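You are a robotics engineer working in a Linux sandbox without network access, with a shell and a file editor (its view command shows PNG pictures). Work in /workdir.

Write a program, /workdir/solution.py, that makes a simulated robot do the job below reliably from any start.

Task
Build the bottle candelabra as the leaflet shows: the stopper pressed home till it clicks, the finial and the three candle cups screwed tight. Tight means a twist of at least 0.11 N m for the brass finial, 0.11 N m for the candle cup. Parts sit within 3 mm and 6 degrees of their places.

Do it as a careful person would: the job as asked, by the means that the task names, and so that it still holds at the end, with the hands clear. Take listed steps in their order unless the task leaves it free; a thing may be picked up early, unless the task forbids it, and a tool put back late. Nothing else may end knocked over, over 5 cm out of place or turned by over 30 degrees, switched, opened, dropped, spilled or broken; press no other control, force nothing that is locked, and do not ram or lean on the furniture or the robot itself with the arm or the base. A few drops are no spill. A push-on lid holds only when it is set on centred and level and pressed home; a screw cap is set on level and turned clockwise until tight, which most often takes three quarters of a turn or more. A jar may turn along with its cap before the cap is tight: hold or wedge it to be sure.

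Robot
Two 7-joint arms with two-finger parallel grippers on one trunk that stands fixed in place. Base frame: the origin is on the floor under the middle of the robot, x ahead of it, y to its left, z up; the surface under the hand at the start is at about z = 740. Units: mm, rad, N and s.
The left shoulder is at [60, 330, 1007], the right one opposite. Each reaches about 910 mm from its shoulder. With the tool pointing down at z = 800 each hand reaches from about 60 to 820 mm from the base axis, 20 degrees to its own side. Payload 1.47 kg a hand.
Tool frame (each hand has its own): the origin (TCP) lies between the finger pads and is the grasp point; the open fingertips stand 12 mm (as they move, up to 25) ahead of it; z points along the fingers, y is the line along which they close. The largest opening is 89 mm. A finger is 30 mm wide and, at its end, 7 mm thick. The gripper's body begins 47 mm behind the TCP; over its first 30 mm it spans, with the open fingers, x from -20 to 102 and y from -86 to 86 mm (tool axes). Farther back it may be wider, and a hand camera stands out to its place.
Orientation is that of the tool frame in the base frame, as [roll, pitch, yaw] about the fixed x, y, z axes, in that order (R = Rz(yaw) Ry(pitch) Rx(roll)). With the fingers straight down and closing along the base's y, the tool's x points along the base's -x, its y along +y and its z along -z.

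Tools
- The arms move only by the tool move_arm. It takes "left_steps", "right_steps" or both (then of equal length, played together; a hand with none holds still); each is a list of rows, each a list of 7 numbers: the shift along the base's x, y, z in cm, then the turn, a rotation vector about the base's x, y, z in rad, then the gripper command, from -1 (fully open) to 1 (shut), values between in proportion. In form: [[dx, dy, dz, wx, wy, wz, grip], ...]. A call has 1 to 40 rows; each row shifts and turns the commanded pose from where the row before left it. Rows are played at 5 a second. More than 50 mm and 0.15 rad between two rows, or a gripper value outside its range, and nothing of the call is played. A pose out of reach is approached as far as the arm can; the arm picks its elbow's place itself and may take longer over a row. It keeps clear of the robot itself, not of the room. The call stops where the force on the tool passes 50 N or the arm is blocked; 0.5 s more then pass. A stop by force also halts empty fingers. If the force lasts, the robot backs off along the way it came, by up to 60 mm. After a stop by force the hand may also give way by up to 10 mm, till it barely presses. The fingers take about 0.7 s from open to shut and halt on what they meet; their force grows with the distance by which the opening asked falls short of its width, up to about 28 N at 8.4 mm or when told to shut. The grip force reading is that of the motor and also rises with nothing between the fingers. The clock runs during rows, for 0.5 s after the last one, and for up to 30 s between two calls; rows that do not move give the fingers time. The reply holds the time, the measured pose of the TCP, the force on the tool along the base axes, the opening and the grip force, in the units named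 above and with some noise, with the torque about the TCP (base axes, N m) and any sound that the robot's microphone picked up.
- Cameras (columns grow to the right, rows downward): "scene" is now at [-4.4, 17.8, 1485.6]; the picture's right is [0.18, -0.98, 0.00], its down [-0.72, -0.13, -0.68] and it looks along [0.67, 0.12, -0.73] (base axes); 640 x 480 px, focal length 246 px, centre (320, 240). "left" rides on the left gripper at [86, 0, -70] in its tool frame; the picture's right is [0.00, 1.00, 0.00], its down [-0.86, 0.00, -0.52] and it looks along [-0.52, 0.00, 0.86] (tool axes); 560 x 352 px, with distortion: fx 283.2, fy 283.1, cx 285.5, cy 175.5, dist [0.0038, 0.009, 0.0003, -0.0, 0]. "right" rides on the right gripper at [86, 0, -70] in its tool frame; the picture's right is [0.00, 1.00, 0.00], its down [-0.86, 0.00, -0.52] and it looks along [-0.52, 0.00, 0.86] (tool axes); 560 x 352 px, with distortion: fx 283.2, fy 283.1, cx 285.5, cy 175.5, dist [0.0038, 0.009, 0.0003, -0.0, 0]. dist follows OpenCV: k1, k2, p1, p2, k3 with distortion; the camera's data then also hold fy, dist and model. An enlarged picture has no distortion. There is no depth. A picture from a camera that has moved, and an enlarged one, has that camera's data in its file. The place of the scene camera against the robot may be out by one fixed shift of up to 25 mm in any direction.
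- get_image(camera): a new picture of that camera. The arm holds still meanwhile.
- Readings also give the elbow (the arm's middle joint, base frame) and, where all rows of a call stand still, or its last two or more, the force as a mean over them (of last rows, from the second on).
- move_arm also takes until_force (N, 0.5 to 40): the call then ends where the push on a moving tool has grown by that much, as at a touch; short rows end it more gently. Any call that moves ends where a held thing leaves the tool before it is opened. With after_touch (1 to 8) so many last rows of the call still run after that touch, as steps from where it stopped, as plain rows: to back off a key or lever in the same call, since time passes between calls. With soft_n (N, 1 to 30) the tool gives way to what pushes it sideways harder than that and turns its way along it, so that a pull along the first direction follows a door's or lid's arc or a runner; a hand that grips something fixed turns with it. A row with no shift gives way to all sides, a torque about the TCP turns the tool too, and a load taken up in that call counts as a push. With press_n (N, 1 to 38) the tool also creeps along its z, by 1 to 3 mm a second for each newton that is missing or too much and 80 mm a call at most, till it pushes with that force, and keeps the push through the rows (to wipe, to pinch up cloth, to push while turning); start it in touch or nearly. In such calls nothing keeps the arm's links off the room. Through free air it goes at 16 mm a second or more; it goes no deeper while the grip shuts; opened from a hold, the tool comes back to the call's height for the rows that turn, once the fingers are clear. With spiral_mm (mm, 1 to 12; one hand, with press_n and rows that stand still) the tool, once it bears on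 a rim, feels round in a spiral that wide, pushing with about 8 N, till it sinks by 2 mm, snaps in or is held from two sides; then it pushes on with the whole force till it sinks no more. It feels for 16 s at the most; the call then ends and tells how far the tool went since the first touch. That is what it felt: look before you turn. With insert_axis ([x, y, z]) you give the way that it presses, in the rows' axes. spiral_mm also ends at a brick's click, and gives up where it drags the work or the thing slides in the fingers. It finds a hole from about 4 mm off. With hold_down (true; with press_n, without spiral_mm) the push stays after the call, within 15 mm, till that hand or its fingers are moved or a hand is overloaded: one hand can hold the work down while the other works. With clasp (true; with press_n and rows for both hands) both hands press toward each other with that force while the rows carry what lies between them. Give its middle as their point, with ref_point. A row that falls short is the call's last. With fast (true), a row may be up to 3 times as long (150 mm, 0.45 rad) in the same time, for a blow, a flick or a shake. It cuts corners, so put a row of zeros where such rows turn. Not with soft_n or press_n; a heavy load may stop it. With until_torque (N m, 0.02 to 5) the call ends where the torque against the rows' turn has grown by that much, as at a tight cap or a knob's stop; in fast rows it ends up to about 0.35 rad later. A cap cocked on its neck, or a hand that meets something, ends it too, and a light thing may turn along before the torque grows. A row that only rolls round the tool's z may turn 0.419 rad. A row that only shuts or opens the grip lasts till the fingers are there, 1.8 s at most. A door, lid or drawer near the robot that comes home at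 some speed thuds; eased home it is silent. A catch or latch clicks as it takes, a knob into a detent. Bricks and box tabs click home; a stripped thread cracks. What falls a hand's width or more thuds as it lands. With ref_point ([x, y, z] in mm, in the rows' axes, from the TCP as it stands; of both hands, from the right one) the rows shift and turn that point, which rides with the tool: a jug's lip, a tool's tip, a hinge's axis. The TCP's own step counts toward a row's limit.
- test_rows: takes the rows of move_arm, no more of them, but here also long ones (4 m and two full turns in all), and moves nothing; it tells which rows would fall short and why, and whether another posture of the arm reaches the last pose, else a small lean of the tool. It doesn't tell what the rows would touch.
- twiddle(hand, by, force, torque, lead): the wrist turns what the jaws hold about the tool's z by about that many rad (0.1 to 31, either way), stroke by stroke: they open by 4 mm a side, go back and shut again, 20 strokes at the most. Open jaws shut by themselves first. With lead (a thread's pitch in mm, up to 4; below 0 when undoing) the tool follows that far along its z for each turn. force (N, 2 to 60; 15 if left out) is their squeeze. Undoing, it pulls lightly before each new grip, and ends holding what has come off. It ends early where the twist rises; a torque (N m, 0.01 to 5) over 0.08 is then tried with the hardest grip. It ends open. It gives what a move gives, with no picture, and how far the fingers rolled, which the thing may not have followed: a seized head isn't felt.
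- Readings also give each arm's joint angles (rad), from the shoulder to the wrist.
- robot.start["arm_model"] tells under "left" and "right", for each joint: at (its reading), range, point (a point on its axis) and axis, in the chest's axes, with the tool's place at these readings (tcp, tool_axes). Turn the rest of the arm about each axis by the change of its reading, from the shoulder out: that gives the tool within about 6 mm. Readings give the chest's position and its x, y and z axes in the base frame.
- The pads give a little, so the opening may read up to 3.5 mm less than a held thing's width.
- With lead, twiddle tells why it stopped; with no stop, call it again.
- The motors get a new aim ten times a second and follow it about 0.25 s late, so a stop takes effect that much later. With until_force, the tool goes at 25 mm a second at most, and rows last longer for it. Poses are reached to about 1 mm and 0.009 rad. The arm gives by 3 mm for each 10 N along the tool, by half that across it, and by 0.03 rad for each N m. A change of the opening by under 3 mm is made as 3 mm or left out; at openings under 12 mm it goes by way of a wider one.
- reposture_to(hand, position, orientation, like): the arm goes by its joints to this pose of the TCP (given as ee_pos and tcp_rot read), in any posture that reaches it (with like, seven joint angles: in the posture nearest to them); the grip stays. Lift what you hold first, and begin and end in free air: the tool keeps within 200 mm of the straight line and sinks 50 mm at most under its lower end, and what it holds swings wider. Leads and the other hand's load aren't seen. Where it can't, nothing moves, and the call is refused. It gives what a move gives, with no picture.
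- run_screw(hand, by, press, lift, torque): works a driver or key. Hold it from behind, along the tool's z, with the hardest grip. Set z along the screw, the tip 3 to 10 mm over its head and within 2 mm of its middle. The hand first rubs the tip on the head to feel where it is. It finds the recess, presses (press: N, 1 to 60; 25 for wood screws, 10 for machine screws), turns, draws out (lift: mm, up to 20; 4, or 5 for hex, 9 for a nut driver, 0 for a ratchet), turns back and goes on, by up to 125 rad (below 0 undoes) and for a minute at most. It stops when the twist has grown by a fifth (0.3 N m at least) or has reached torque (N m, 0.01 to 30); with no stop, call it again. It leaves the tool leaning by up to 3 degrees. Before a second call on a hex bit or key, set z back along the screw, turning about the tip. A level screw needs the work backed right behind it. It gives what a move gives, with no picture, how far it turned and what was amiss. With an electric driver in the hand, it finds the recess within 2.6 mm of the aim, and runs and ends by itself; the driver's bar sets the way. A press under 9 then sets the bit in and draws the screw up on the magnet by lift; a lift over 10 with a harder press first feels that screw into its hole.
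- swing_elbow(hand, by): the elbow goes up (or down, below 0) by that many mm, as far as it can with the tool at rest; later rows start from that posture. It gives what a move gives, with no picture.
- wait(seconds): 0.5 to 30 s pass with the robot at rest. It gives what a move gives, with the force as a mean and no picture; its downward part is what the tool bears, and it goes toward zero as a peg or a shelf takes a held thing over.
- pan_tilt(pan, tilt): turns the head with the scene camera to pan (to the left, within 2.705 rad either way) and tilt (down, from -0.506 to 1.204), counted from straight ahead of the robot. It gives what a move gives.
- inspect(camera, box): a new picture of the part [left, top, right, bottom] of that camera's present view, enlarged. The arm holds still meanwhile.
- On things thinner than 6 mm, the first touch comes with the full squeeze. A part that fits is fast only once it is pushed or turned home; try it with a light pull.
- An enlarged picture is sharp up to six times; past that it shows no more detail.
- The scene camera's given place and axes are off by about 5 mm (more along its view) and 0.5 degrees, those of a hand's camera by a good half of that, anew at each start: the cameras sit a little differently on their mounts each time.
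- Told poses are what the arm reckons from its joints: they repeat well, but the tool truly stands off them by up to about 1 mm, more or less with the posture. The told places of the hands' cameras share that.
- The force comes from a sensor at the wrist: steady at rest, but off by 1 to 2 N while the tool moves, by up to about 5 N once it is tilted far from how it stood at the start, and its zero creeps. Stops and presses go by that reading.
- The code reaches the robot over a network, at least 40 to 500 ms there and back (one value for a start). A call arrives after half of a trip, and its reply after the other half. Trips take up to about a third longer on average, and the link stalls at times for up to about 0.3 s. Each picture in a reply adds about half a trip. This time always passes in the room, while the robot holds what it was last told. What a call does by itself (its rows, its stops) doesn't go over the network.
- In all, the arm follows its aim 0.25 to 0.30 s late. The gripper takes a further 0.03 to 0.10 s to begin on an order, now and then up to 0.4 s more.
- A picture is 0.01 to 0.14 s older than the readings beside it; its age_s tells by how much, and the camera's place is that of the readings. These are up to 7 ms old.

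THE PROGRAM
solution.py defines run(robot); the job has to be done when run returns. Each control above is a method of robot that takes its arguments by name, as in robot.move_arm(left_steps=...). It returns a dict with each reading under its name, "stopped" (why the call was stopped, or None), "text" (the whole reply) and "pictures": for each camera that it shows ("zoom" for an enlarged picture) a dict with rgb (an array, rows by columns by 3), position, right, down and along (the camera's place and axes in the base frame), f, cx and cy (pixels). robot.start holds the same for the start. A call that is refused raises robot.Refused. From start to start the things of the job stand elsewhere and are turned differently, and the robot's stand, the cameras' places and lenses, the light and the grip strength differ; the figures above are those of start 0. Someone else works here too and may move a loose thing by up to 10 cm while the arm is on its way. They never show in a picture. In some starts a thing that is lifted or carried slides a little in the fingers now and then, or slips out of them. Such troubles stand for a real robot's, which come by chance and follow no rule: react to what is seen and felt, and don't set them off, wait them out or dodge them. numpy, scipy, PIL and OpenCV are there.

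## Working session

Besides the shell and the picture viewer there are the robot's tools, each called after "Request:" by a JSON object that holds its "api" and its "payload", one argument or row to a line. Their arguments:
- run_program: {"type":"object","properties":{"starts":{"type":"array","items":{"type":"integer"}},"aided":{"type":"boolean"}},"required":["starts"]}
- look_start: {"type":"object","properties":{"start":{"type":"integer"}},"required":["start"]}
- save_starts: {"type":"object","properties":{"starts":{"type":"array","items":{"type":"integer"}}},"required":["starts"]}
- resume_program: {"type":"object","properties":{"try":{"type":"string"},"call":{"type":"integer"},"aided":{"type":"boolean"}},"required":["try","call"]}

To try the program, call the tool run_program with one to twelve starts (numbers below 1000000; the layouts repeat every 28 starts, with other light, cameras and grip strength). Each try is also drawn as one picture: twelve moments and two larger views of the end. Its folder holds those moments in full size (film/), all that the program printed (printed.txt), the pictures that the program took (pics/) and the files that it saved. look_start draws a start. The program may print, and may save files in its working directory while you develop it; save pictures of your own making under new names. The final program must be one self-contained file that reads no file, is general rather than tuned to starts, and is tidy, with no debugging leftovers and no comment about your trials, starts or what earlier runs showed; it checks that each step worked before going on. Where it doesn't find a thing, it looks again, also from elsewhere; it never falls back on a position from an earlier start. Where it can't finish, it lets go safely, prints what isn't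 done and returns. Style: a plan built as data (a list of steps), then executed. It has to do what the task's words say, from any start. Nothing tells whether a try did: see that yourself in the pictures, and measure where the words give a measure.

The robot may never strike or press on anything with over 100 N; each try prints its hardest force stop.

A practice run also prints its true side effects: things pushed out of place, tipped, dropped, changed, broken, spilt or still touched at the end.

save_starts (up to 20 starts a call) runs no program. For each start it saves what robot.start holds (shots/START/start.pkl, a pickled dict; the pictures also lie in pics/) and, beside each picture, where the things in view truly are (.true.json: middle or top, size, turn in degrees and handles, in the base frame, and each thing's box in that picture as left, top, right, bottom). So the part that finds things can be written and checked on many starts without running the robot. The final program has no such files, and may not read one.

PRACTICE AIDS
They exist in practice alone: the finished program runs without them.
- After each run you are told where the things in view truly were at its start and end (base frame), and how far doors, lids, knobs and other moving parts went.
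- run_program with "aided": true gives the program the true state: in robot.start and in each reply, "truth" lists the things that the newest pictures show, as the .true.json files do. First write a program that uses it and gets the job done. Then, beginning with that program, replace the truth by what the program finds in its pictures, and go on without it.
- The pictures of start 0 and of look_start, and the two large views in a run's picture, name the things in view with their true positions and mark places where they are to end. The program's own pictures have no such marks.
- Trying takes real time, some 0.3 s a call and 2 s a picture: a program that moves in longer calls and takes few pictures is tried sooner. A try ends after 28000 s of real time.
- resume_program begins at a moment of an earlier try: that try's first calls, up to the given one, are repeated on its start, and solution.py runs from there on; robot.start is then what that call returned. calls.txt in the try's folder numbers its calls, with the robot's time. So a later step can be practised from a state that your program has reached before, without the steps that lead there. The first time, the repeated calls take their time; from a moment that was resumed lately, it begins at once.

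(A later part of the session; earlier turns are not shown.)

```bash
cd /workdir && cat dev/vis.py dev/mock0.py dev/kin.py dev/cond.py; cat dev/e16.py; ls runs; cat shots/0/pics/000_scene.true.json | head -c 2500
```

```text
import sys,pickle,glob,os,numpy as np,cv2
from PIL import Image,ImageDraw
np.set_printoptions(precision=2,suppress=True,linewidth=200)
def build(parts=None):
    fs=sorted(glob.glob('/workdir/src/*.py'))
    return ''.join(open(f).read() for f in fs if parts is None or int(os.path.basename(f)[:2])<parts)
exec(compile(build(30),'src','exec'),globals())
def load(path):
    d=pickle.load(open(path+'.pkl','rb')); d['rgb']=np.array(Image.open(path+'.png').convert('RGB')); return d
def draw(view,bodies,fixed=(),S=1,crop=None,reach=2):
    I=Image.fromarray(view.rgb.astype(np.uint8)).resize((int(view.rgb.shape[1]*S),int(view.rgb.shape[0]*S)),Image.BICUBIC); D=ImageDraw.Draw(I); allp=[]
    for b in bodies:
        own,n=view.lines(b,[o for o in (*bodies,*fixed) if o is not b])
        if not len(own): continue
        px=view.project(b.p+own@b.R.T); off,cl=view.edge_offsets(px,n,reach); allp.append(px)
        for p,o,c in zip((px+.5)*S-.5,off,cl):
            D.rectangle([p[0]-.3,p[1]-.3,p[0]+.3,p[1]+.3],fill=(0,255,255) if abs(o)<1 and c>.4 else (255,0,255))
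    if crop and allp:
        a=np.concatenate(allp)*S; c=(a.min(0)+a.max(0))/2; I=I.crop((int(c[0]-crop[0]/2),int(c[1]-crop[1]/2),int(c[0]+crop[0]/2),int(c[1]+crop[1]/2)))
    return I
def sheet(ims,cols,out):
    w=max(i.width for i in ims); h=max(i.height for i in ims)
    M=Image.new('RGB',(w*cols,h*((len(ims)+cols-1)//cols)))
    for k,i in enumerate(ims): M.paste(i,(w*(k%cols),h*(k//cols)))
    M.save(out)

from scipy.spatial.transform import Rotation as Rot
NAMES={'bottle':'BOTTLE','stopper':'STOPPER','bracket':'BRACKET','finial':'FINIAL','drip pan':'PAN','cup':'CUP','red candle':'CANDLE','foot':'FOOT'}
def true_bodies(d,name):
    out=[]
    for x in d.get('truth') or []:
        if name in x['name']:
            sh=globals()[NAMES[name]]; c=np.array(x['centre']); z=x['foot_top_z'][0]; R=np.eye(3)
            if name=='bracket': a=x['yaw']+90; c=c-18*heading(a); R=turn(UP,a); z+=1
            b=Body(sh,np.array([c[0],c[1],z]),R); b.tilt=x.get('tilt'); out.append(b)
    return out
def tcp(d,h):
    s=d['state']; return np.array(s[h+'_ee_pos']),Rot.from_euler('xyz',s[h+'_tcp_rot']).as_matrix(),s[h+'_width']
IRON=((-180,0,0),(180,.6,.42));BRASS=((26,.62,.15),(62,1,1));COL=dict(FOOT=IRON,BRACKET=IRON,STOPPER=BRASS,FINIAL=BRASS,CUP=BRASS,CANDLE=((-15,.5,.1),(14,1,1)),PAN=((-180,0,.3),(180,.7,1)),BOTTLE=((-180,.3,0),(180,1,1)))
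NOMOUNT=(np.zeros(3),np.eye(3))
NOMINAL=(np.array([86.,0,-70]),np.array([[0,1,0],[-.856,0,-.517],[-.517,0,.856]])/np.array([[1],[np.hypot(.856,.517)],[np.hypot(.856,.517)]]))
def hview(d,h,cam=NOMINAL,fingers=True):
    p,R,w=tcp(d,h); return View(d,p+R@cam[0],cam[1]@R.T,finger_blocks(p,R,w) if fingers else ())
def calib(d,h,cam=NOMINAL):
    p,R,w=tcp(d,h); v=hview(d,h,cam,False); b=best_fit(v,Body(fingertips(w),p,R),(3,3,.3,.3),start=5)
    return ((v.eye-b.p)@b.R,v.axes@b.R),b.match
import pickle,json,sys,os,runpy,numpy as np
from scipy.spatial.transform import Rotation as Rot
class M:
    class Refused(Exception): pass
    def __init__(s):
        s.start=pickle.load(open('/workdir/shots/1/start.pkl','rb')); s.start['truth']=json.load(open('/workdir/shots/1/pics/000_scene.true.json'))['things']
        s.st=dict(s.start); s.st['stopped']=None; s.st['text']=''
    def move_arm(s,**k):
        s.st=dict(s.st)
        for h in('left','right'):
            rows=k.get(h+'_steps') or []; assert len(rows)<=40
            for r in rows:
                assert np.linalg.norm(r[:3])<=5.0001 and np.linalg.norm(r[3:6])<=(.15 if np.linalg.norm(r[3:5])>1e-3 else .419),r
                s.st[h+'_ee_pos']=np.array(s.st[h+'_ee_pos'])+10*np.array(r[:3])
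                s.st[h+'_tcp_rot']=(Rot.from_rotvec(r[3:6])*Rot.from_euler('xyz',s.st[h+'_tcp_rot'])).as_euler('xyz')
                s.st[h+'_width']=max(20,(1-r[6])*44.5); s.st['time']+=.1 if len(k)>1 and 'left_steps' in k and 'right_steps' in k else .2
        s.st['time']+=.6
        return s.st
    def pan_tilt(s,**k): return s.st
    def wait(s,**k): return s.st
    def get_image(s,camera): return dict(s.st,pictures=s.start['pictures'])
    def inspect(s,camera,box): return dict(s.st,pictures={'zoom':s.start['pictures'][camera]})
os.makedirs('/tmp/mock',exist_ok=True); os.chdir('/tmp/mock')
runpy.run_path('/workdir/solution.py')['run'](M())
import numpy as np, pickle
from scipy.spatial.transform import Rotation as Rot
from scipy.optimize import least_squares
class Arm:
    def __init__(s,m,chest=(0,0,1007)):
        s.q0=np.array(m['at']); s.P=np.array(m['point'])+chest; s.A=np.array(m['axis']); s.A/=np.linalg.norm(s.A,axis=1)[:,None]
        s.tcp=np.array(m['tcp'])+chest; s.R0=np.array(m['tool_axes']).T; s.rng=np.array(m['range'])
    def fk(s,q,allp=False):
        R=np.eye(3); t=np.zeros(3); pts=[]
        for i in range(7):
            pts.append(R@s.P[i]+t)
            Ri=Rot.from_rotvec(s.A[i]*(q[i]-s.q0[i])).as_matrix()
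            t=t+R@(s.P[i]-Ri@s.P[i]); R=R@Ri
        if allp: return R@s.tcp+t,R@s.R0,pts
        return R@s.tcp+t,R@s.R0
    def ik(s,p,R,q=None):
        q=s.q0 if q is None else q
        def f(x):
            pp,RR=s.fk(x); return np.r_[pp-p,300*Rot.from_matrix(RR@R.T).as_rotvec(),0.05*(x-q)]
        r=least_squares(f,np.clip(q,s.rng[:,0]+.06,s.rng[:,1]-.06),bounds=(s.rng[:,0]+.05,s.rng[:,1]-.05),max_nfev=80)
        return r.x,np.linalg.norm(r.fun[:6])
if __name__=='__main__':
    np.set_printoptions(precision=2,suppress=True,linewidth=200)
    st=pickle.load(open('shots/1/start.pkl','rb'))
    DOWN=np.diag([-1.,1,-1])
    for h in('left','right'):
        a=Arm(st['arm_model'][h])
        for q4 in (0,.1,.2,.3,.4,.5,.6,.7,.8,1.0):
            q=a.q0.copy(); q[3]=q4; _,_,pts=a.fk(q,True); print(h,q4,np.linalg.norm(pts[4]-pts[0]))
        sh=a.P[0]
        for name,p in dict(centre=(685,70,970),A=(757,70,980),B=(649,132,980),C=(649,8,980),Ahi=(757,70,1050),candle=(725,-80,810),cup=(647,-215,780),pan=(575,-221,770),bottle=(710,210,930)).items():
            az=np.arctan2(p[1]-sh[1],p[0]-sh[0]); out=[]
            for tilt in(0,10,20,30,45):
                R=Rot.from_euler('z',az).as_matrix()@Rot.from_euler('y',-np.radians(tilt)).as_matrix()@DOWN
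                q,e=a.ik(np.array(p,float),R); out.append(f"{tilt}: e={e:.0f} q4={q[3]:.2f} q7={q[6]:.2f}")
            print(h,name,round(np.degrees(az)),' | '.join(out))
import sys,re
f=sys.argv[1]; t0=float(sys.argv[2]); t1=float(sys.argv[3])
t=0; out=[]
for l in open(f):
    l=l.rstrip()
    m=re.match(r'\[([\d.]+)\]',l)
    if m: t=float(m.group(1))
    if not t0<=t<=t1: continue
    l=re.sub(r'\s+',' ',l).replace('[ ','[').replace(' ]',']')
    if l.startswith(' H'):
        m=re.match(r' H .*? (\[.*?\]) d (\[.*?\]) yaw (\S+) tilt (\S+)',l); out[-1]+=f' |d{m.group(2)} y{m.group(3)} t{m.group(4)}'; continue
    l=re.sub(r' gf=\S+','',l); l=l.replace('stopped in row','STOP').replace('.0,',',').replace('.0]',']').replace("'",'')
    if len(sys.argv)>4: l=re.sub(r' T=\[.*?\]','',l)
    out.append(l[:420 if 'STATE' in l else 190])
print('\n'.join(out))
def run(robot):
    b=Bot(robot); L,R=b.L,b.R
    Hand.say=lambda s,tag='':None
    def box(h,bx,name):
        r=robot.inspect(camera=h.name,box=bx); b.last=dict(b.last,**{k:v for k,v in r.items() if k.startswith(('left','right'))}); b.save(r['pictures']['zoom'],name,r)
    for h in (L,R):
        box(h,[90,130,480,352],f'f0_{h.name}')
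    L.to([500,230,1030],0,42,turn=8.5); R.to([500,-130,1030],0,42,turn=8.5)
    for h in (L,R):
        for k,bx in enumerate(([0,0,320,200],[240,0,560,200],[0,152,320,352],[240,152,560,352])):
            if k<2: box(h,bx,f's{k}_{h.name}')
        box(h,[90,130,480,352],f'f1_{h.name}')
    L.to([600,330,880],-60,20); R.to([600,-200,880],30,20)
    for h in (L,R):
        box(h,[90,130,480,352],f'f2_{h.name}')
        h.grip(30); h.grip(30); box(h,[190,120,380,240],f'f3_{h.name}')
002_start1
004_start1
005_start1
006_start1
007_start1
008_start1
009_start1
010_start1
011_start1
012_start1
013_start1
014_start1
015_start1
016_start1
017_start0
017_start2
017_start3
017_start4
017_start5
017_start6
018_start2
018_start3
018_start4
018_start5
019_start2
019_start3
019_start4
019_start5
020_start2
020_start3
020_start4
020_start5
021_start10
021_start11
021_start12
021_start5
021_start6
021_start7
021_start8
021_start9
022_start0
022_start10
022_start11
022_start12
022_start2
022_start3
022_start4
022_start5
022_start6
022_start7
022_start8
022_start9
{"time_s": 0.0, "things": [{"name": "small banded bottle", "centre": [710.0, 210.0, 824.0], "size": [58.0, 58.0, 150.0], "yaw": 0.0, "tilt": 0, "foot_top_z": [749.0, 899.0], "box": [298, 231, 309, 235]}, {"name": "three-armed bracket", "centre": [663.0, 315.0, 775.0], "size": [145.0, 128.0, 38.0], "yaw": -90.0, "tilt": 0, "foot_top_z": [756.0, 794.0], "box": [253, 235, 289, 244]}, {"name": "drip pan", "centre": [575.0, -65.0, 754.0], "size": [48.0, 47.0, 11.0], "yaw": 0.0, "tilt": 0, "foot_top_z": [749.0, 760.0], "box": [363, 259, 376, 270]}, {"name": "short red candle", "centre": [725.0, -80.0, 784.0], "size": [19.0, 19.0, 70.0], "yaw": 0.0, "tilt": 0, "foot_top_z": [749.0, 819.0], "box": [372, 223, 379, 236]}, {"name": "drip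 pan", "centre": [575.0, -143.0, 754.0], "size": [48.0, 47.0, 11.0], "yaw": 0.0, "tilt": 0, "foot_top_z": [749.0, 760.0], "box": [384, 262, 398, 274]}, {"name": "short red candle", "centre": [725.0, -145.0, 784.0], "size": [19.0, 19.0, 70.0], "yaw": 0.0, "tilt": 0, "foot_top_z": [749.0, 819.0], "box": [389, 225, 396, 238]}, {"name": "drip pan", "centre": [575.0, -221.0, 754.0], "size": [48.0, 47.0, 11.0], "yaw": 0.0, "tilt": 0, "foot_top_z": [749.0, 760.0], "box": [406, 264, 420, 277]}, {"name": "short red candle", "centre": [725.0, -210.0, 784.0], "size": [19.0, 19.0, 70.0], "yaw": 0.0, "tilt": 0, "foot_top_z": [749.0, 819.0], "box": [405, 228, 414, 240]}, {"name": "brass stopper", "centre": [575.0, 205.0, 779.0], "size": [30.0, 30.0, 56.0], "yaw": 0.0, "tilt": 0, "foot_top_z": [751.0, 807.0], "box": [293, 245, 301, 255]}, {"name": "brass finial", "centre": [570.0, 135.0, 765.0], "size": [22.0, 21.0, 32.0], "yaw": 0.0, "tilt": 0, "foot_top_z": [749.0, 781.0], "box": [312, 254, 318, 261]}, {"name": "candle cup", "centre": [647.0, -75.0, 765.0], "size": [26.0, 26.0, 33.0], "yaw": 0.0, "tilt": 0, "foot_top_z": [749.0, 782.0], "box": [370, 243, 377, 253]}, {"name": "candle cup", "centre": [647.0, -145.0, 765.0], "size": [26.0, 26.0, 33.0], "yaw": 0.0, "tilt": 0, "foot_top_z": [749.0, 782.0], "box": [388, 245, 396, 255]}, {"name": "candle cup", "centre": [647.0, -215.0, 765.0], "size": [26.0, 26.0, 33.0], "yaw": 0.0, "tilt": 0, "foot_top_z": [749.0, 782.0], "box": [407, 248, 416, 258]}, {"name": "tea towel", "centre": [677.0, -489.0, 761.0], "corners": [[800.0, -471.0, 748.0], [565.0, -495.0, 741.0], [579.0, -550.0, 741.0], [805.0, -512.0, 741.0]], "top_z": 803.0, "own_corners": [[565.0, -495.0, 741.0], [656.0, -537.0, 741.0], [805.0, -51
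```

View /workdir/start0/pics/000_scene.png

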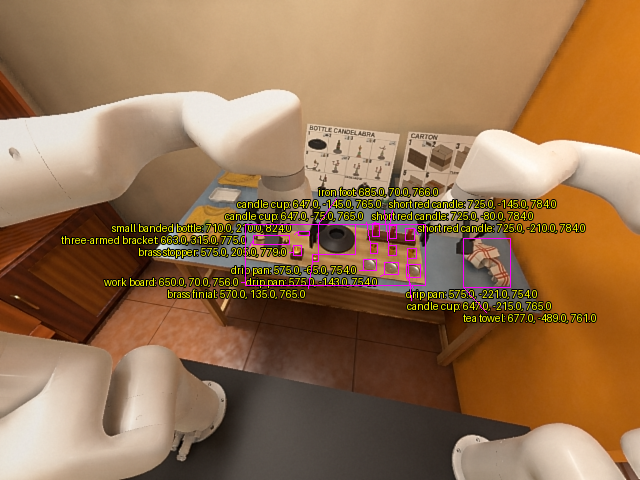

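```bash
cd /workdir && ls runs/022_start0 runs/020_start2 | head -150 | tr '\n' ' '; python3 dev/montage.py /tmp/m.png 2 runs/022_start0/s0_left.png runs/022_start0/s1_left.png runs/022_start0/s0_right.png runs/022_start0/s1_right.png; cat dev/montage.py; python3 -c "
from PIL import Image; print(Image.open('/workdir/runs/022_start0/s0_left.png').size)"
```

```text
runs/020_start2: bottle_grip.pkl bottle_grip.png bottle_hover.pkl bottle_hover.png bottle_pre0.pkl bottle_pre0.png bracket_grip.pkl bracket_grip.png bracket_hover.pkl bracket_hover.png bracket_pre0.pkl bracket_pre0.png cal_left0.pkl cal_left0.png cal_left1.pkl cal_left1.png cal_left2.pkl cal_left2.png cal_left3.pkl cal_left3.png cal_left4.pkl cal_left4.png cal_right0.pkl cal_right0.png cal_right1.pkl cal_right1.png cal_right2.pkl cal_right2.png cal_right3.pkl cal_right3.png calls.txt can0_aside.pkl can0_aside.png can0_grip.pkl can0_grip.png can0_hover.pkl can0_hover.png can0_obs.pkl can0_obs.png can0_pre0.pkl can0_pre0.png can1_aside.pkl can1_aside.png can1_grip.pkl can1_grip.png can1_hover.pkl can1_hover.png can1_obs.pkl can1_obs.png can1_pre0.pkl can1_pre0.png can2_aside.pkl can2_aside.png can2_grip.pkl can2_grip.png can2_hover.pkl can2_hover.png can2_obs.pkl can2_obs.png can2_pre0.pkl can2_pre0.png cup0_aside.pkl cup0_aside.png cup0_done.pkl cup0_done.png cup0_grip.pkl cup0_grip.png cup0_hover.pkl cup0_hover.png cup0_pre0.pkl cup0_pre0.png cup1_aside.pkl cup1_aside.png cup1_done.pkl cup1_done.png cup1_grip.pkl cup1_grip.png cup1_hover.pkl cup1_hover.png cup1_pre0.pkl cup1_pre0.png cup2_aside.pkl cup2_aside.png cup2_done.pkl cup2_done.png cup2_grip.pkl cup2_grip.png cup2_hover.pkl cup2_hover.png cup2_pre0.pkl cup2_pre0.png film film.png finial_grip.pkl finial_grip.png finial_hover.pkl finial_hover.png finial_pre0.pkl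 finial_pre0.png pan0_aside.pkl pan0_aside.png pan0_done.pkl pan0_done.png pan0_grip.pkl pan0_grip.png pan0_hover.pkl pan0_hover.png pan0_obs.pkl pan0_obs.png pan0_pre0.pkl pan0_pre0.png pan1_aside.pkl pan1_aside.png pan1_done.pkl pan1_done.png pan1_grip.pkl pan1_grip.png pan1_hover.pkl pan1_hover.png pan1_obs.pkl pan1_obs.png pan1_pre0.pkl pan1_pre0.png pan2_aside.pkl pan2_aside.png pan2_done.pkl pan2_done.png pan2_grip.pkl pan2_grip.png pan2_hover.pkl pan2_hover.png pan2_obs.pkl pan2_obs.png pan2_pre0.pkl pan2_pre0.png pan2_pre1.pkl pan2_pre1.png pics printed.txt solution.py stopper_grip.pkl stopper_grip.png stopper_hover.pkl stopper_hover.png stopper_pre0.pkl stopper_pre0.png  runs/022_start0: calls.txt import sys
from PIL import Image
out=sys.argv[1]; cols=int(sys.argv[2]); fs=sys.argv[3:]
sc=1.
if fs[0].startswith('x'): sc=float(fs[0][1:]); fs=fs[1:]
ims=[Image.open(f).convert('RGB') for f in fs]
ims=[i.resize((int(i.width*sc),int(i.height*sc)),Image.LANCZOS) for i in ims]
w=max(i.width for i in ims); h=max(i.height for i in ims)
M=Image.new('RGB',(w*cols,h*((len(ims)+cols-1)//cols)))
for k,i in enumerate(ims): M.paste(i,(w*(k%cols),h*(k//cols)))
M.save(out)
(560, 350)
```

View /tmp/m.png

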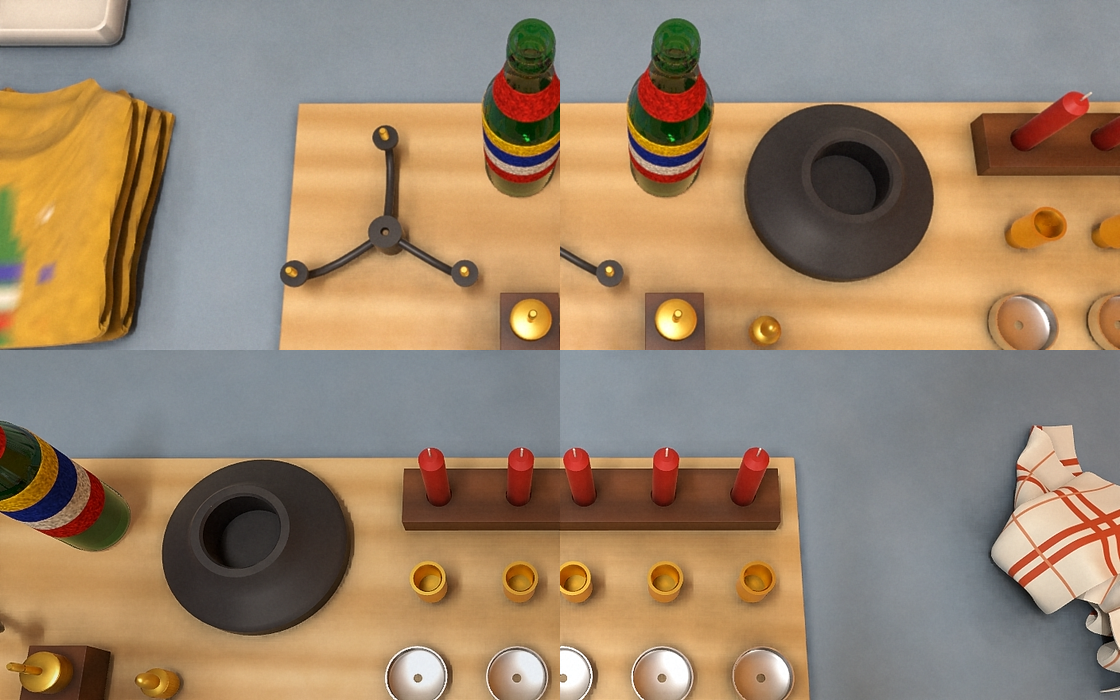

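```bash
cd /workdir && python3 dev/cond.py runs/020_start3/printed.txt 55 235 | grep -v "look\|STATE" | cut -c1-170 | awk 'NR<=125'
```

```text
[55] to l p=[709.3 211.6 917.3] e=[-0.7 1.6 0.3] az=-59.8 t=-0.2 F=[0. 0.2 -0.1] T=[-0.03, -0.01, 0] w=60.0
[56.2] to l p=[709.5 211.5 904.8] e=[-0.5 1.5 -0.2] az=-59.8 t=-0.1 F=[-0.2 0. 0.2] T=[0.01, -0.03, 0.01] w=60.0
[57.4] grip l p=[709.4 211.6 904.7] e=[-0.6 1.6 -0.3] az=-59.8 t=-0.2 F=[-0.2 0. 0.3] T=[0.03, -0.05, 0.01] w=27.0 |d[0.6 -1.6 -80.7] y0.0 t0
[58.9] by l p=[710.2 211.6 930.1] e=[0.2 1.6 0.1] az=-59.8 t=-0.1 F=[0.1 -0.1 -1.7] T=[0.01, 0.01, 0] w=27.0 |d[0.8 -1.6 -81.1] y0.0 t0
[59.8] by l p=[709.4 211.4 954.6] e=[-0.6 1.4 -0.4] az=-59.8 t=-0.1 F=[-0.1 0.2 -1.4] T=[-0.03, -0.02, 0.01] w=27.0 |d[0.6 -1.4 -80.6] y0.0 t0
[61.3] to l p=[684.1 73.1 954.4] e=[-0.4 1.6 -0.6] az=-59.9 t=0.1 F=[-0.3 0.2 -2.] T=[-0.02, -0.04, 0.01] w=27.0 |d[0.9 -2.1 -80.4] y0.0 t0
[62.1] to l p=[683.7 72.8 949.4] e=[-0.8 1.3 -0.4] az=-59.9 t=0.1 F=[-0.1 0.1 -1.8] T=[-0.01, -0.03, 0.01] w=27.0 |d[1.3 -1.8 -80.4] y0.0 t0
 off [-0.5 1.5 155.8] -> [-1.3 1.8 155.4] tilt 0
[63.1] to l p=[684.1 72.7 945.7] e=[-0.4 1.2 -0.1] az=-60.0 t=0.2 F=[0. 0. -1.5] T=[-0.01, -0.01, 0.01] w=27.0 |d[0.9 -1.7 -80.7] y0.0 t0
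[65.3] to l p=[684.4 73.3 915.1] e=[-0.1 1.8 0.3] az=-60.0 t=0.2 F=[-0.2 -0.3 -1.1] T=[0, 0.01, 0.01] w=27.0 |d[0.6 -2.3 -81.1] y0.0 t0
[66.5] grip l p=[684.4 73.3 915.1] e=[-0.1 1.8 0.3] az=-60.0 t=0.2 F=[-0.1 0. 0.1] T=[0, -0.03, 0.01] w=59.7
[67.7] by l p=[684.4 73.9 964.7] e=[-0.1 2.4 -0.1] az=-59.9 t=0.1 F=[0.1 0.1 -0.4] T=[-0.01, 0.01, 0] w=59.7
[69.3] to l p=[574.2 206. 964.5] e=[-0.8 1. -0.3] az=-60.0 t=0.3 F=[-0.2 -0.2 0.3] T=[0.02, -0.02, 0.01] w=54.3
[70.5] to l p=[574.4 206.2 858.9] e=[-0.6 1.2 -0.1] az=-60.0 t=0.1 F=[0. -0.5 0.1] T=[0.05, -0.02, 0] w=54.3
[71.9] to l p=[574. 207.4 811.] e=[-1. 2.4 0.] az=-59.9 t=0.1 F=[0. 0.1 0.2] T=[-0.01, -0.01, 0.01] w=54.3
[73.1] to l p=[574.4 206.6 798.7] e=[-0.6 1.6 -0.3] az=-59.9 t=0.1 F=[-0.1 0. 0.2] T=[0, -0.02, 0] w=54.3
[74.3] grip l p=[574.3 206.5 798.8] e=[-0.7 1.5 -0.2] az=-59.9 t=0.1 F=[-0.3 -0.1 0.2] T=[0, -0.02, 0.01] w=29.6 |d[0.7 -1.5 -19.8] y0.0 t0
[75.8] by l p=[574.6 207. 824.3] e=[-0.4 2. 0.3] az=-59.9 t=0.1 F=[-0.1 0. -0.5] T=[0, -0.02, 0] w=29.6 |d[1.4 -2. -20.3] y0.0 t0
[77.4] by l p=[574. 207.1 993.9] e=[-1. 2.1 -0.1] az=-59.9 t=0.1 F=[0. 0. -0.3] T=[0, -0.02, 0.01] w=29.6 |d[1. -1.1 -19.9] y0.0 t0
[79] to l p=[684.5 74.7 993.9] e=[0.1 2.1 -0.1] az=-59.8 t=0.2 F=[-0.1 0.1 0.1] T=[-0.01, -0.03, 0.01] w=29.6 |d[0.5 -1.7 -19.9] y0.0 t0
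[79.9] to l p=[684.5 74.1 970.9] e=[0.1 1.5 -0.8] az=-59.9 t=0.1 F=[-0.1 -0.1 -0.6] T=[0.02, -0.02, 0.01] w=29.6 |d[0.5 -1.1 -19.9] y0.0 t0
 off [-0.6 1.6 47.7] -> [-0.5 1.1 47.9] tilt 0
[81.3] to l p=[684.4 74. 960.8] e=[0. 1.4 0.1] az=-59.9 t=0.2 F=[0.1 0.3 -0.2] T=[-0.05, 0, 0.01] w=29.6 |d[0.6 -2. -19.8] y0.0 t0
[83.7] to l p=[684.4 73.6 936.1] e=[0. 1. 1.4] az=-60.0 t=0.3 F=[-0.6 -0.8 2.9] T=[-0.09, 0, 0] w=29.6 |d[0.6 -1.6 -20.1] y0.0 t0
[84.7] by l p=[684.5 73.7 936.1] e=[0.1 1.1 4.4] az=-60.0 t=0.4 F=[-0.9 -1.1 5.5] T=[-0.1, 0.04, 0] w=29.6 |d[0.5 -1.7 -20.1] y0.0 t0
[85.7] by l p=[684.3 73.2 935.9] e=[-0.1 0.6 7.2] az=-60.1 t=0.5 F=[-1.2 -1.4 8.9] T=[-0.09, 0.05, 0] w=29.6 |d[0.7 -1.2 -19.9] y0.0 t1
[86.7] by l p=[684.7 73.1 935.8] e=[0.3 0.5 10.1] az=-60.1 t=0.5 F=[-2.9 -0.6 12.9] T=[-0.06, 0.13, 0] w=29.6 |d[1.3 -2.1 -19.8] y0.0 t0
[87.7] by l p=[684.8 73. 935.7] e=[0.4 0.4 13.] az=-60.1 t=0.6 F=[-3.4 -0.2 16.8] T=[-0.05, 0.14, 0.01] w=29.6 |d[1.2 -2. -19.7] y0.0 t0
[88.7] by l p=[684.6 72.8 935.5] e=[0.2 0.2 15.8] az=-60.1 t=0.8 F=[-3.7 0. 19.8] T=[-0.07, 0.13, 0] w=29.6 |d[1.4 -1.8 -19.5] y0.0 t1
[89.7] by l p=[684.7 72.6 934.4] e=[0.3 0. 17.7] az=-60.2 t=1.0 F=[-3.6 -1. 22.2] T=[-0.11, 0.13, 0] w=29.6 [heard: snap] |d[1.3 -1.6 -19.4] y0.0 t0
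[91.3] to l p=[684.8 74. 935.1] e=[0.1 1.4 -0.3] az=-59.9 t=0.3 F=[0. -0.9 0.8] T=[-0.09, -0.1, -0.03] w=29.6 |d[1.2 -2. -20.1] y0.0 t1
[92.3] grip l p=[684.7 74.3 934.9] e=[0. 1.7 -0.5] az=-59.9 t=0.1 F=[-0.1 0. 0.1] T=[0, -0.03, 0] w=55.1
[93.5] by l p=[684.1 74.3 984.1] e=[-0.6 1.7 -1.3] az=-59.9 t=0.1 F=[-0.1 0.1 0.] T=[-0.01, -0.01, -0.01] w=55.1
[95.9] to l p=[601.1 250.8 990.5] e=[1.1 0.8 0.5] az=-59.9 t=0.1 F=[-0.2 0.1 0.3] T=[-0.01, -0.03, 0.01] w=55.1
[97.7] to l p=[629.9 343.7 989.9] e=[0.9 1. -0.1] az=-59.9 t=0.1 F=[-0.1 0.1 0.2] T=[-0.02, -0.03, 0] w=40.3
[99.3] to l p=[629.6 344.1 838.4] e=[0.6 1.4 -0.6] az=-59.9 t=0.1 F=[-0.2 -0.1 0.3] T=[0.01, -0.04, 0] w=40.3
[100.5] to l p=[630.2 344.3 790.8] e=[1.2 1.6 -0.2] az=-59.9 t=0.1 F=[0. 0. 0.2] T=[0.01, -0.01, 0] w=40.3
[102.5] to l p=[629.7 344.3 778.5] e=[0.7 1.6 -0.5] az=-59.9 t=0.1 F=[-0.1 0.1 0.3] T=[-0.01, -0.02, 0] w=40.3
[103.7] grip l p=[628.8 344.4 778.2] e=[-0.2 1.7 -0.8] az=-59.9 t=0.1 F=[-0.3 0.2 0.2] T=[0.01, 0, 0] w=6.8 |d[35.2 -29.4 -3.2] y-90.0 t0
[105.1] by l p=[629.1 344.7 803.3] e=[0.1 2. -0.7] az=-59.9 t=0.1 F=[-0.1 0.2 -1.1] T=[0.02, 0, 0] w=6.8 |d[34.9 -29.7 -3.3] y-90.0 t0
[106.7] by l p=[628.3 344.3 983.2] e=[-0.7 1.6 -0.8] az=-60.0 t=0.0 F=[-0.4 -0.2 -1.2] T=[0.08, -0.04, 0] w=6.8 |d[34.7 -29.3 -3.2] y-90.0 t0
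[108.7] to l p=[669.9 103.1 983.3] e=[0.2 2.8 -0.7] az=-59.8 t=0.0 F=[0. 0.7 -1.1] T=[-0.04, 0, 0] w=6.8 |d[35.1 -29.1 -3.3] y-90.0 t0
[109.5] to l p=[669.5 102.2 977.] e=[-0.2 1.9 -0.5] az=-59.9 t=0.1 F=[-0.3 0. -1.1] T=[0.04, -0.02, 0] w=6.8 |d[35.5 -29.2 -3.] y-90.0 t0
 off [-15.3 29.3 22.5] -> [-17.5 29.2 23.] tilt 0
[110.6] to l p=[668. 103. 969.7] e=[0.5 2.8 -0.3] az=-59.9 t=0.1 F=[-0.2 0.2 -1.1] T=[0.01, -0.01, 0.01] w=6.8 |d[35. -29. -3.7] y-90.0 t0
[113] to l p=[667.7 102. 942.6] e=[0.2 1.8 -0.4] az=-60.0 t=0.2 F=[0.2 -0.4 -0.5] T=[0, 0.01, -0.01] w=6.8 |d[35.3 -29. -3.6] y-90.0 t0
[114.2] grip l p=[667.7 102. 942.6] e=[0.2 1.8 -0.4] az=-59.9 t=0.2 F=[0. 0.1 0.1] T=[-0.01, 0.01, 0] w=39.9
[115.4] by l p=[667.3 102.2 987.3] e=[-0.2 2. -0.7] az=-60.0 t=0.1 F=[-0.2 0. 0.] T=[-0.01, -0.02, 0] w=39.9
[116.6] to l p=[559.9 152. 988.8] e=[-0.1 2. -1.2] az=-60.0 t=0.4 F=[-0.1 0. 0.2] T=[0, 0, 0] w=39.9
[117.9] to l p=[569.9 137. 989.] e=[-0.1 2. -1.] az=-59.9 t=0.3 F=[-0.2 0.1 0.2] T=[-0.01, -0.03, 0] w=50.2
[119.5] to l p=[570.1 136.8 835.] e=[0.1 1.8 -0.5] az=-59.9 t=-0.0 F=[-0.2 -0.1 0.2] T=[0.01, -0.03, 0] w=50.2
[120.7] to l p=[570.3 137.2 786.6] e=[0.3 2.2 -0.9] az=-59.9 t=-0.0 F=[-0.1 0.1 0.2] T=[-0.02, -0.03, 0] w=50.2
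[121.9] to l p=[570.1 136.9 775.2] e=[0.1 1.9 -0.3] az=-59.9 t=-0.0 F=[-0.1 0. 0.2] T=[0, -0.03, 0] w=50.2
[123.1] grip l p=[570. 136.9 775.1] e=[0. 1.9 -0.4] az=-59.9 t=0.0 F=[-0.1 0.2 0.2] T=[-0.03, -0.05, 0] w=22.0 |d[1. -0.9 -10.1] y0.0 t0
[124.6] by l p=[569.8 136.8 799.8] e=[-0.2 1.8 -0.7] az=-59.9 t=0.0 F=[-0.1 0.1 -0.6] T=[-0.01, -0.02, 0] w=22.0 |d[1.2 -1.8 -9.8] y0.0 t0
[126.2] by l p=[570. 136.4 990.] e=[0. 1.4 -0.5] az=-59.9 t=-0.0 F=[0.2 0.2 -0.8] T=[-0.03, 0.02, 0] w=22.0 |d[1. -1.4 -10.] y0.0 t0
[127.7] to l p=[685.1 74.7 989.9] e=[0. 1.8 -0.6] az=-59.9 t=-0.0 F=[0. -0.2 -0.4] T=[0.03, -0.01, 0] w=22.0 |d[0.9 -1.7 -9.9] y0.0 t0
[128.5] to l p=[685.3 75.6 982.3] e=[0.2 2.7 -0.9] az=-59.9 t=-0.0 F=[-0.1 0.1 -0.2] T=[-0.02, -0.03, 0] w=22.0 |d[0.7 -1.6 -10.3] y1.0 t0
 off [0.1 1.9 26.2] -> [-0.7 1.6 26.3] tilt 0
[129.5] to l p=[685.3 75.2 973.] e=[0.2 2.3 -0.2] az=-59.9 t=0.1 F=[-0.2 0.2 -0.2] T=[-0.02, -0.04, 0] w=22.0 |d[0.7 -1.2 -10.] y1.0 t0
[130.9] to l p=[685. 74.1 968.7] e=[-0.1 1.2 1.] az=-60.0 t=0.2 F=[-0.7 -1. 2.8] T=[-0.07, 0.05, -0.01] w=22.0 |d[1. -1.1 -9.7] y0.0 t1
[132.7] stroke l p=[686.9 70.7 968.4] e=[0.3 0.7 1.] az=-180.0 t=-0.2 F=[-0.6 -0.4 2.9] T=[-0.12, -0.07, 0.02] w=21.7
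[135.2] to r p=[481.1 0.2 1000.4] e=[1.1 0.2 0.4] az=9.9 t=60.0 F=[-0.3 0.2 0.6] T=[-0.03, 0.05, 0.05] w=88.9
[136.8] to r p=[560.6 69.8 861.1] e=[0.6 -0.2 1.1] az=0.1 t=69.9 F=[0.3 0.7 0.3] T=[-0.03, 0.04, 0.02] w=88.9
[139] to r p=[682.8 70.5 826.7] e=[0.6 -0.5 0.7] az=0.1 t=69.9 F=[0. 0.2 0.8] T=[-0.01, 0.1, 0.07] w=88.9
[140.7] grip r p=[682.5 70.7 826.9] e=[0.3 -0.3 0.9] az=0.3 t=69.9 F=[-2.3 -0.4 0.9] T=[-0.03, 0.1, 0.1] w=57.8
[142.2] grip l p=[686.9 71.1 968.4] e=[0.3 1.1 1.] az=-180.1 t=-0.2 F=[-0.3 0.1 0.1] T=[-0.01, -0.05, 0] w=30.0
[145.4] back l p=[684.9 70.5 967.] e=[0. 1.4 -0.4] az=120.4 t=0.2 F=[-0.2 -0.1 0.] T=[0.01, -0.03, 0] w=30.0
[146.2] by l p=[685. 71. 965.6] e=[0.1 1.9 -0.9] az=120.2 t=0.2 F=[-0.3 0. 0.1] T=[0, -0.05, 0] w=30.0
[147.2] grip l p=[685.1 71.2 965.6] e=[0.2 2.1 -0.9] az=120.2 t=0.2 F=[0.2 0.5 0.2] T=[-0.01, -0.04, 0] w=22.0
[152.2] stroke l p=[686.3 71.2 964.8] e=[-0.3 1.2 -1.7] az=-180.0 t=0.3 F=[-3. -1. 0.] T=[-0.17, -0.03, 0.01] w=22.0
[153.2] grip l p=[686.4 72.4 966.] e=[-0.2 2.4 -0.5] az=-180.0 t=-0.2 F=[0. 0.1 0.1] T=[-0.01, 0, 0] w=30.0
[156.5] back l p=[685.7 71.5 965.4] e=[0.8 2.4 -1.1] az=120.4 t=0.2 F=[0. 0.1 -0.1] T=[0.01, 0, 0] w=30.0
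[157.3] by l p=[685.3 70.8 964.1] e=[0.4 1.7 -1.6] az=120.2 t=0.2 F=[-0.1 0.1 0.1] T=[-0.01, -0.03, 0] w=30.0
[158.3] grip l p=[685.5 71. 964.1] e=[0.6 1.9 -1.6] az=120.2 t=0.2 F=[0.7 0.5 0.1] T=[-0.01, -0.01, 0] w=21.3
[162.9] stroke l p=[686.7 71.2 963.6] e=[0.1 1.2 -2.1] az=-179.9 t=0.2 F=[-1.3 -1.9 -0.1] T=[-0.17, -0.01, -0.01] w=21.3
[163.9] grip l p=[686.8 72.4 965.3] e=[0.2 2.4 -0.4] az=-179.8 t=-0.0 F=[0. 0.2 0.] T=[-0.03, -0.01, 0.01] w=30.4
[167.4] back l p=[685.3 70.6 964.9] e=[0.4 1.5 -0.8] az=120.3 t=0.0 F=[-0.1 0. 0.] T=[0, -0.02, 0] w=30.4
[168.2] by l p=[685.3 70.5 963.7] e=[0.4 1.4 -1.1] az=120.3 t=0.0 F=[-0.1 0.1 0.1] T=[-0.01, -0.01, 0] w=30.4
[169.2] grip l p=[685.4 70.7 963.7] e=[0.5 1.6 -1.1] az=120.3 t=0.0 F=[0.6 0.7 0.1] T=[0, -0.03, 0.01] w=21.7
[173.9] stroke l p=[686.2 71.4 962.7] e=[-0.4 1.4 -2.1] az=-179.7 t=0.2 F=[-1.4 -0.8 0.] T=[-0.06, -0.07, 0] w=21.7
[174.9] grip l p=[687.4 71.4 964.1] e=[0.8 1.4 -0.7] az=-179.6 t=0.2 F=[-0.2 0.1 0.1] T=[-0.02, -0.03, 0] w=30.0
[178.1] back l p=[685.6 70.7 963.7] e=[0.7 1.6 -1.1] az=120.5 t=0.2 F=[0.3 -0.1 0.4] T=[0.01, 0.03, -0.01] w=30.0
[178.9] by l p=[685.5 70.8 962.5] e=[0.6 1.7 -1.5] az=120.2 t=0.2 F=[-0.2 0.1 0.1] T=[-0.01, -0.03, 0] w=30.0
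[179.9] grip l p=[685.5 71. 962.5] e=[0.6 1.9 -1.5] az=120.2 t=0.2 F=[0.1 0.5 0.2] T=[-0.01, -0.04, 0] w=22.0
[181.8] stroke l p=[683.8 71.3 962.5] e=[0. 0. 0.] az=37.8 t=0.2 F=[0.1 0.1 0.8] T=[-0.04, -0.01, -0.03] w=22.0 STOP 7 (left hand): the torque grew by the amount asked; t
[182.9] tight l p=[684.1 71.5 962.5] e=[0.3 0.1 0.] az=34.1 t=0.1 F=[0.3 -0.2 0.1] T=[-0.01, -0.02, 0.02] w=22.0
[183.9] tight l p=[684.2 71.5 962.5] e=[0.3 0. 0.] az=30.2 t=0.2 F=[-0.1 -0.4 0.] T=[-0.08, -0.04, 0.03] w=22.0
[184.9] tight l p=[684.3 71.5 962.4] e=[0.4 -0. -0.1] az=26.0 t=0.1 F=[0. -0.3 0.1] T=[0, -0.04, 0.04] w=22.0
[185.9] tight l p=[684.3 71.4 962.4] e=[0.4 -0.2 -0.1] az=22.2 t=0.1 F=[0. 0.1 0.] T=[0.01, -0.01, 0.04] w=22.0
[186.9] tight l p=[684.3 71.4 962.4] e=[0.3 -0.3 -0.1] az=18.0 t=0.2 F=[0.1 0.1 0.1] T=[-0.01, -0.02, 0.04] w=22.0
[187.9] tight l p=[684.3 71.4 962.4] e=[0.3 -0.4 -0.1] az=13.9 t=0.2 F=[0.2 0. 0.2] T=[0, 0, 0.05] w=22.0
[188.9] tight l p=[684.5 71.1 962.2] e=[0.4 -0.7 -0.3] az=10.3 t=0.2 F=[-0.2 0.1 0.1] T=[-0.01, -0.05, 0.06] w=22.0
[189.9] tight l p=[684.5 71.1 962.2] e=[0.4 -0.8 -0.3] az=6.0 t=0.2 F=[-0.1 0. 0.1] T=[-0.01, -0.04, 0.05] w=22.0
[190.9] tight l p=[684.5 71.1 962.2] e=[0.3 -0.8 -0.3] az=2.3 t=0.2 F=[0. 0.1 0.1] T=[0.01, -0.02, 0.05] w=22.0
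[191.9] tight l p=[684.5 71.1 962.1] e=[0.2 -0.9 -0.4] az=-2.0 t=0.2 F=[0. 0.2 0.1] T=[-0.01, -0.02, 0.07] w=22.0
[193.1] grip l p=[684.1 71.1 962.3] e=[-0.2 -0.9 -0.2] az=-2.0 t=0.2 F=[-0.1 0. 0.] T=[0, -0.03, 0] w=39.9
[194.1] by l p=[684.3 70.9 1002.1] e=[0. -1.1 -0.4] az=-2.0 t=0.3 F=[-0.1 -0.1 0.] T=[0.01, -0.02, 0] w=39.9
[195.3] grip r p=[682.4 70.7 826.8] e=[0.2 -0.3 0.8] az=0.1 t=70.1 F=[-0.1 0.3 0.5] T=[-0.02, 0.04, 0.07] w=88.9
[197.5] to r p=[560. 69.9 861.] e=[0. -0.1 1.] az=0.2 t=70.2 F=[0.1 0.5 0.6] T=[-0.03, 0.07, 0.05] w=88.9
[199.4] to r p=[480.3 -50.3 1000.5] e=[0.3 -0.3 0.5] az=20.2 t=42.4 F=[-0.4 0. 0.3] T=[-0.02, -0.02, 0.04] w=88.9
[202.5] to l p=[500.2 329.1 1019.8] e=[0.2 -0.9 -0.2] az=-59.8 t=0.0 F=[-0.1 0.1 0.1] T=[0, -0.02, 0] w=39.9
[203.7] to r p=[571. -67. 1000.7] e=[0.4 0.6 0.7] az=30.0 t=42.1 F=[-0.1 -0.1 0.8] T=[-0.01, 0.04, 0.07] w=69.5
[205.3] to r p=[571.2 -68. 828.8] e=[0.6 -0.4 1.3] az=30.1 t=42.2 F=[0.2 -0.3 0.6] T=[-0.01, 0.06, 0.09] w=69.5
[206.3] to r p=[571.7 -67.8 791.] e=[1.1 -0.2 1.5] az=30.1 t=42.2 F=[-0.1 0.7 0.] T=[-0.1, -0.01, -0.01] w=69.5
[207.5] to r p=[570.8 -67.1 778.3] e=[0.2 0.5 0.8] az=30.1 t=42.1 F=[-0.1 0. 0.3] T=[-0.02, 0.01, 0.06] w=69.5
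[209.3] grip r p=[570.7 -68.2 778.7] e=[0.1 -0.6 1.2] az=30.0 t=42.2 F=[-0.1 0. 0.3] T=[-0.02, 0.01, 0.05] w=47.1 |d[4.3 2.2 -24.7] y0.0 t0
[210.7] by r p=[570.9 -68.1 803.5] e=[0.3 -0.5 1.] az=30.0 t=42.1 F=[-0.1 0. 0.] T=[-0.02, 0, 0.05] w=47.1 |d[4.1 2.1 -24.5] y0.0 t0
[212.5] to r p=[570.6 -68.1 1031.] e=[0. -0.5 1.] az=30.1 t=42.2 F=[0.4 0. 0.3] T=[-0.03, 0.07, 0.07] w=47.1 |d[4.4 2.1 -24.] y0.0 t0
[216.3] to l p=[644.5 244.4 1049.1] e=[-0.6 -0.9 -0.7] az=-60.1 t=90.0 F=[0.4 1.1 2.1] T=[0.28, 0.09, -0.11] w=39.9
[217.9] to r p=[721.6 34.3 1003.6] e=[0.5 0. 1.3] az=30.1 t=42.3 F=[0.2 -0.1 0.1] T=[-0.01, 0.02, 0.08] w=47.1 |d[4.4 2.7 -23.6] y0.0 t0
[219.1] to r p=[751.2 51.8 1002.6] e=[-0.2 0. 0.3] az=30.1 t=42.2 F=[-0.1 -0.3 0.] T=[0.01, -0.02, 0.08] w=47.1 |d[4.8 2.2 -24.6] y0.0 t0
[219.9] to r p=[751.3 51.5 997.2] e=[-0.1 -0.3 1.9] az=30.2 t=42.3 F=[-0.1 0.1 0.5] T=[-0.04, 0.03, 0.04] w=47.1 |d[4.7 2.5 -25.2] y0.0 t0
 off [-4.2 -2.1 29.3] -> [-4.7 -2.5 30.2] tilt 0
[220.9] to r p=[751.2 51.7 992.3] e=[-0.2 -0.1 1.] az=30.2 t=42.2 F=[0.1 -0.1 -0.1] T=[0.01, 0.01, 0.08] w=47.1 |d[4.8 2.3 -24.3] y0.0 t0
[223] to r p=[751.5 51.5 979.9] e=[0.1 -0.3 0.6] az=30.2 t=42.2 F=[-0.3 -0.1 0.2] T=[-0.01, -0.01, 0.06] w=47.1 |d[4.5 2.5 -23.9] y0.0 t0
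[224] grip r p=[751.5 51.5 979.8] e=[0.1 -0.3 0.5] az=30.2 t=42.2 F=[-0.2 -0.1 0.2] T=[-0.01, -0.01, 0.07] w=62.3
[225.4] by r p=[751.7 51.7 1030.8] e=[0.3 -0.1 1.5] az=30.2 t=42.2 F=[0.2 0.4 0.1] T=[-0.05, 0.03, 0.05] w=62.3
[227.5] to r p=[599.8 -99.7 1041.2] e=[-0.2 0.3 1.2] az=30.1 t=42.2 F=[0.2 0.1 0.1] T=[-0.03, 0.02, 0.07] w=62.3
[228.5] to r p=[570.3 -144.9 1041.6] e=[-0.3 0.7 1.6] az=30.2 t=42.3 F=[-0.3 0.2 -0.1] T=[-0.01, -0.03, 0.04] w=70.3
[230.8] to r p=[571. -145.6 828.6] e=[0.4 -0. 1.1] az=30.2 t=42.2 F=[0.3 -0.2 -0.2] T=[0.01, 0.02, 0.1] w=70.3
[231.9] to r p=[571.6 -145.1 791.2] e=[1. 0.5 1.7] az=30.3 t=42.3 F=[0.3 0.3 0.2] T=[-0.05, 0.05, 0.05] w=70.3
[233.1] to r p=[571.4 -145.2 779.] e=[0.8 0.4 1.5] az=30.2 t=42.2 F=[-0.1 -0.3 0.2] T=[0.02, -0.01, 0.09] w=70.3
[234.9] grip r p=[571.3 -146.2 778.9] e=[0.7 -0.6 1.4] az=30.2 t=42.2 F=[-0.2 -0.1 0.1] T=[-0.01, -0.03, 0.06] w=47.1 |d[3.7 2.2 -23.9] y0.0 t0
```

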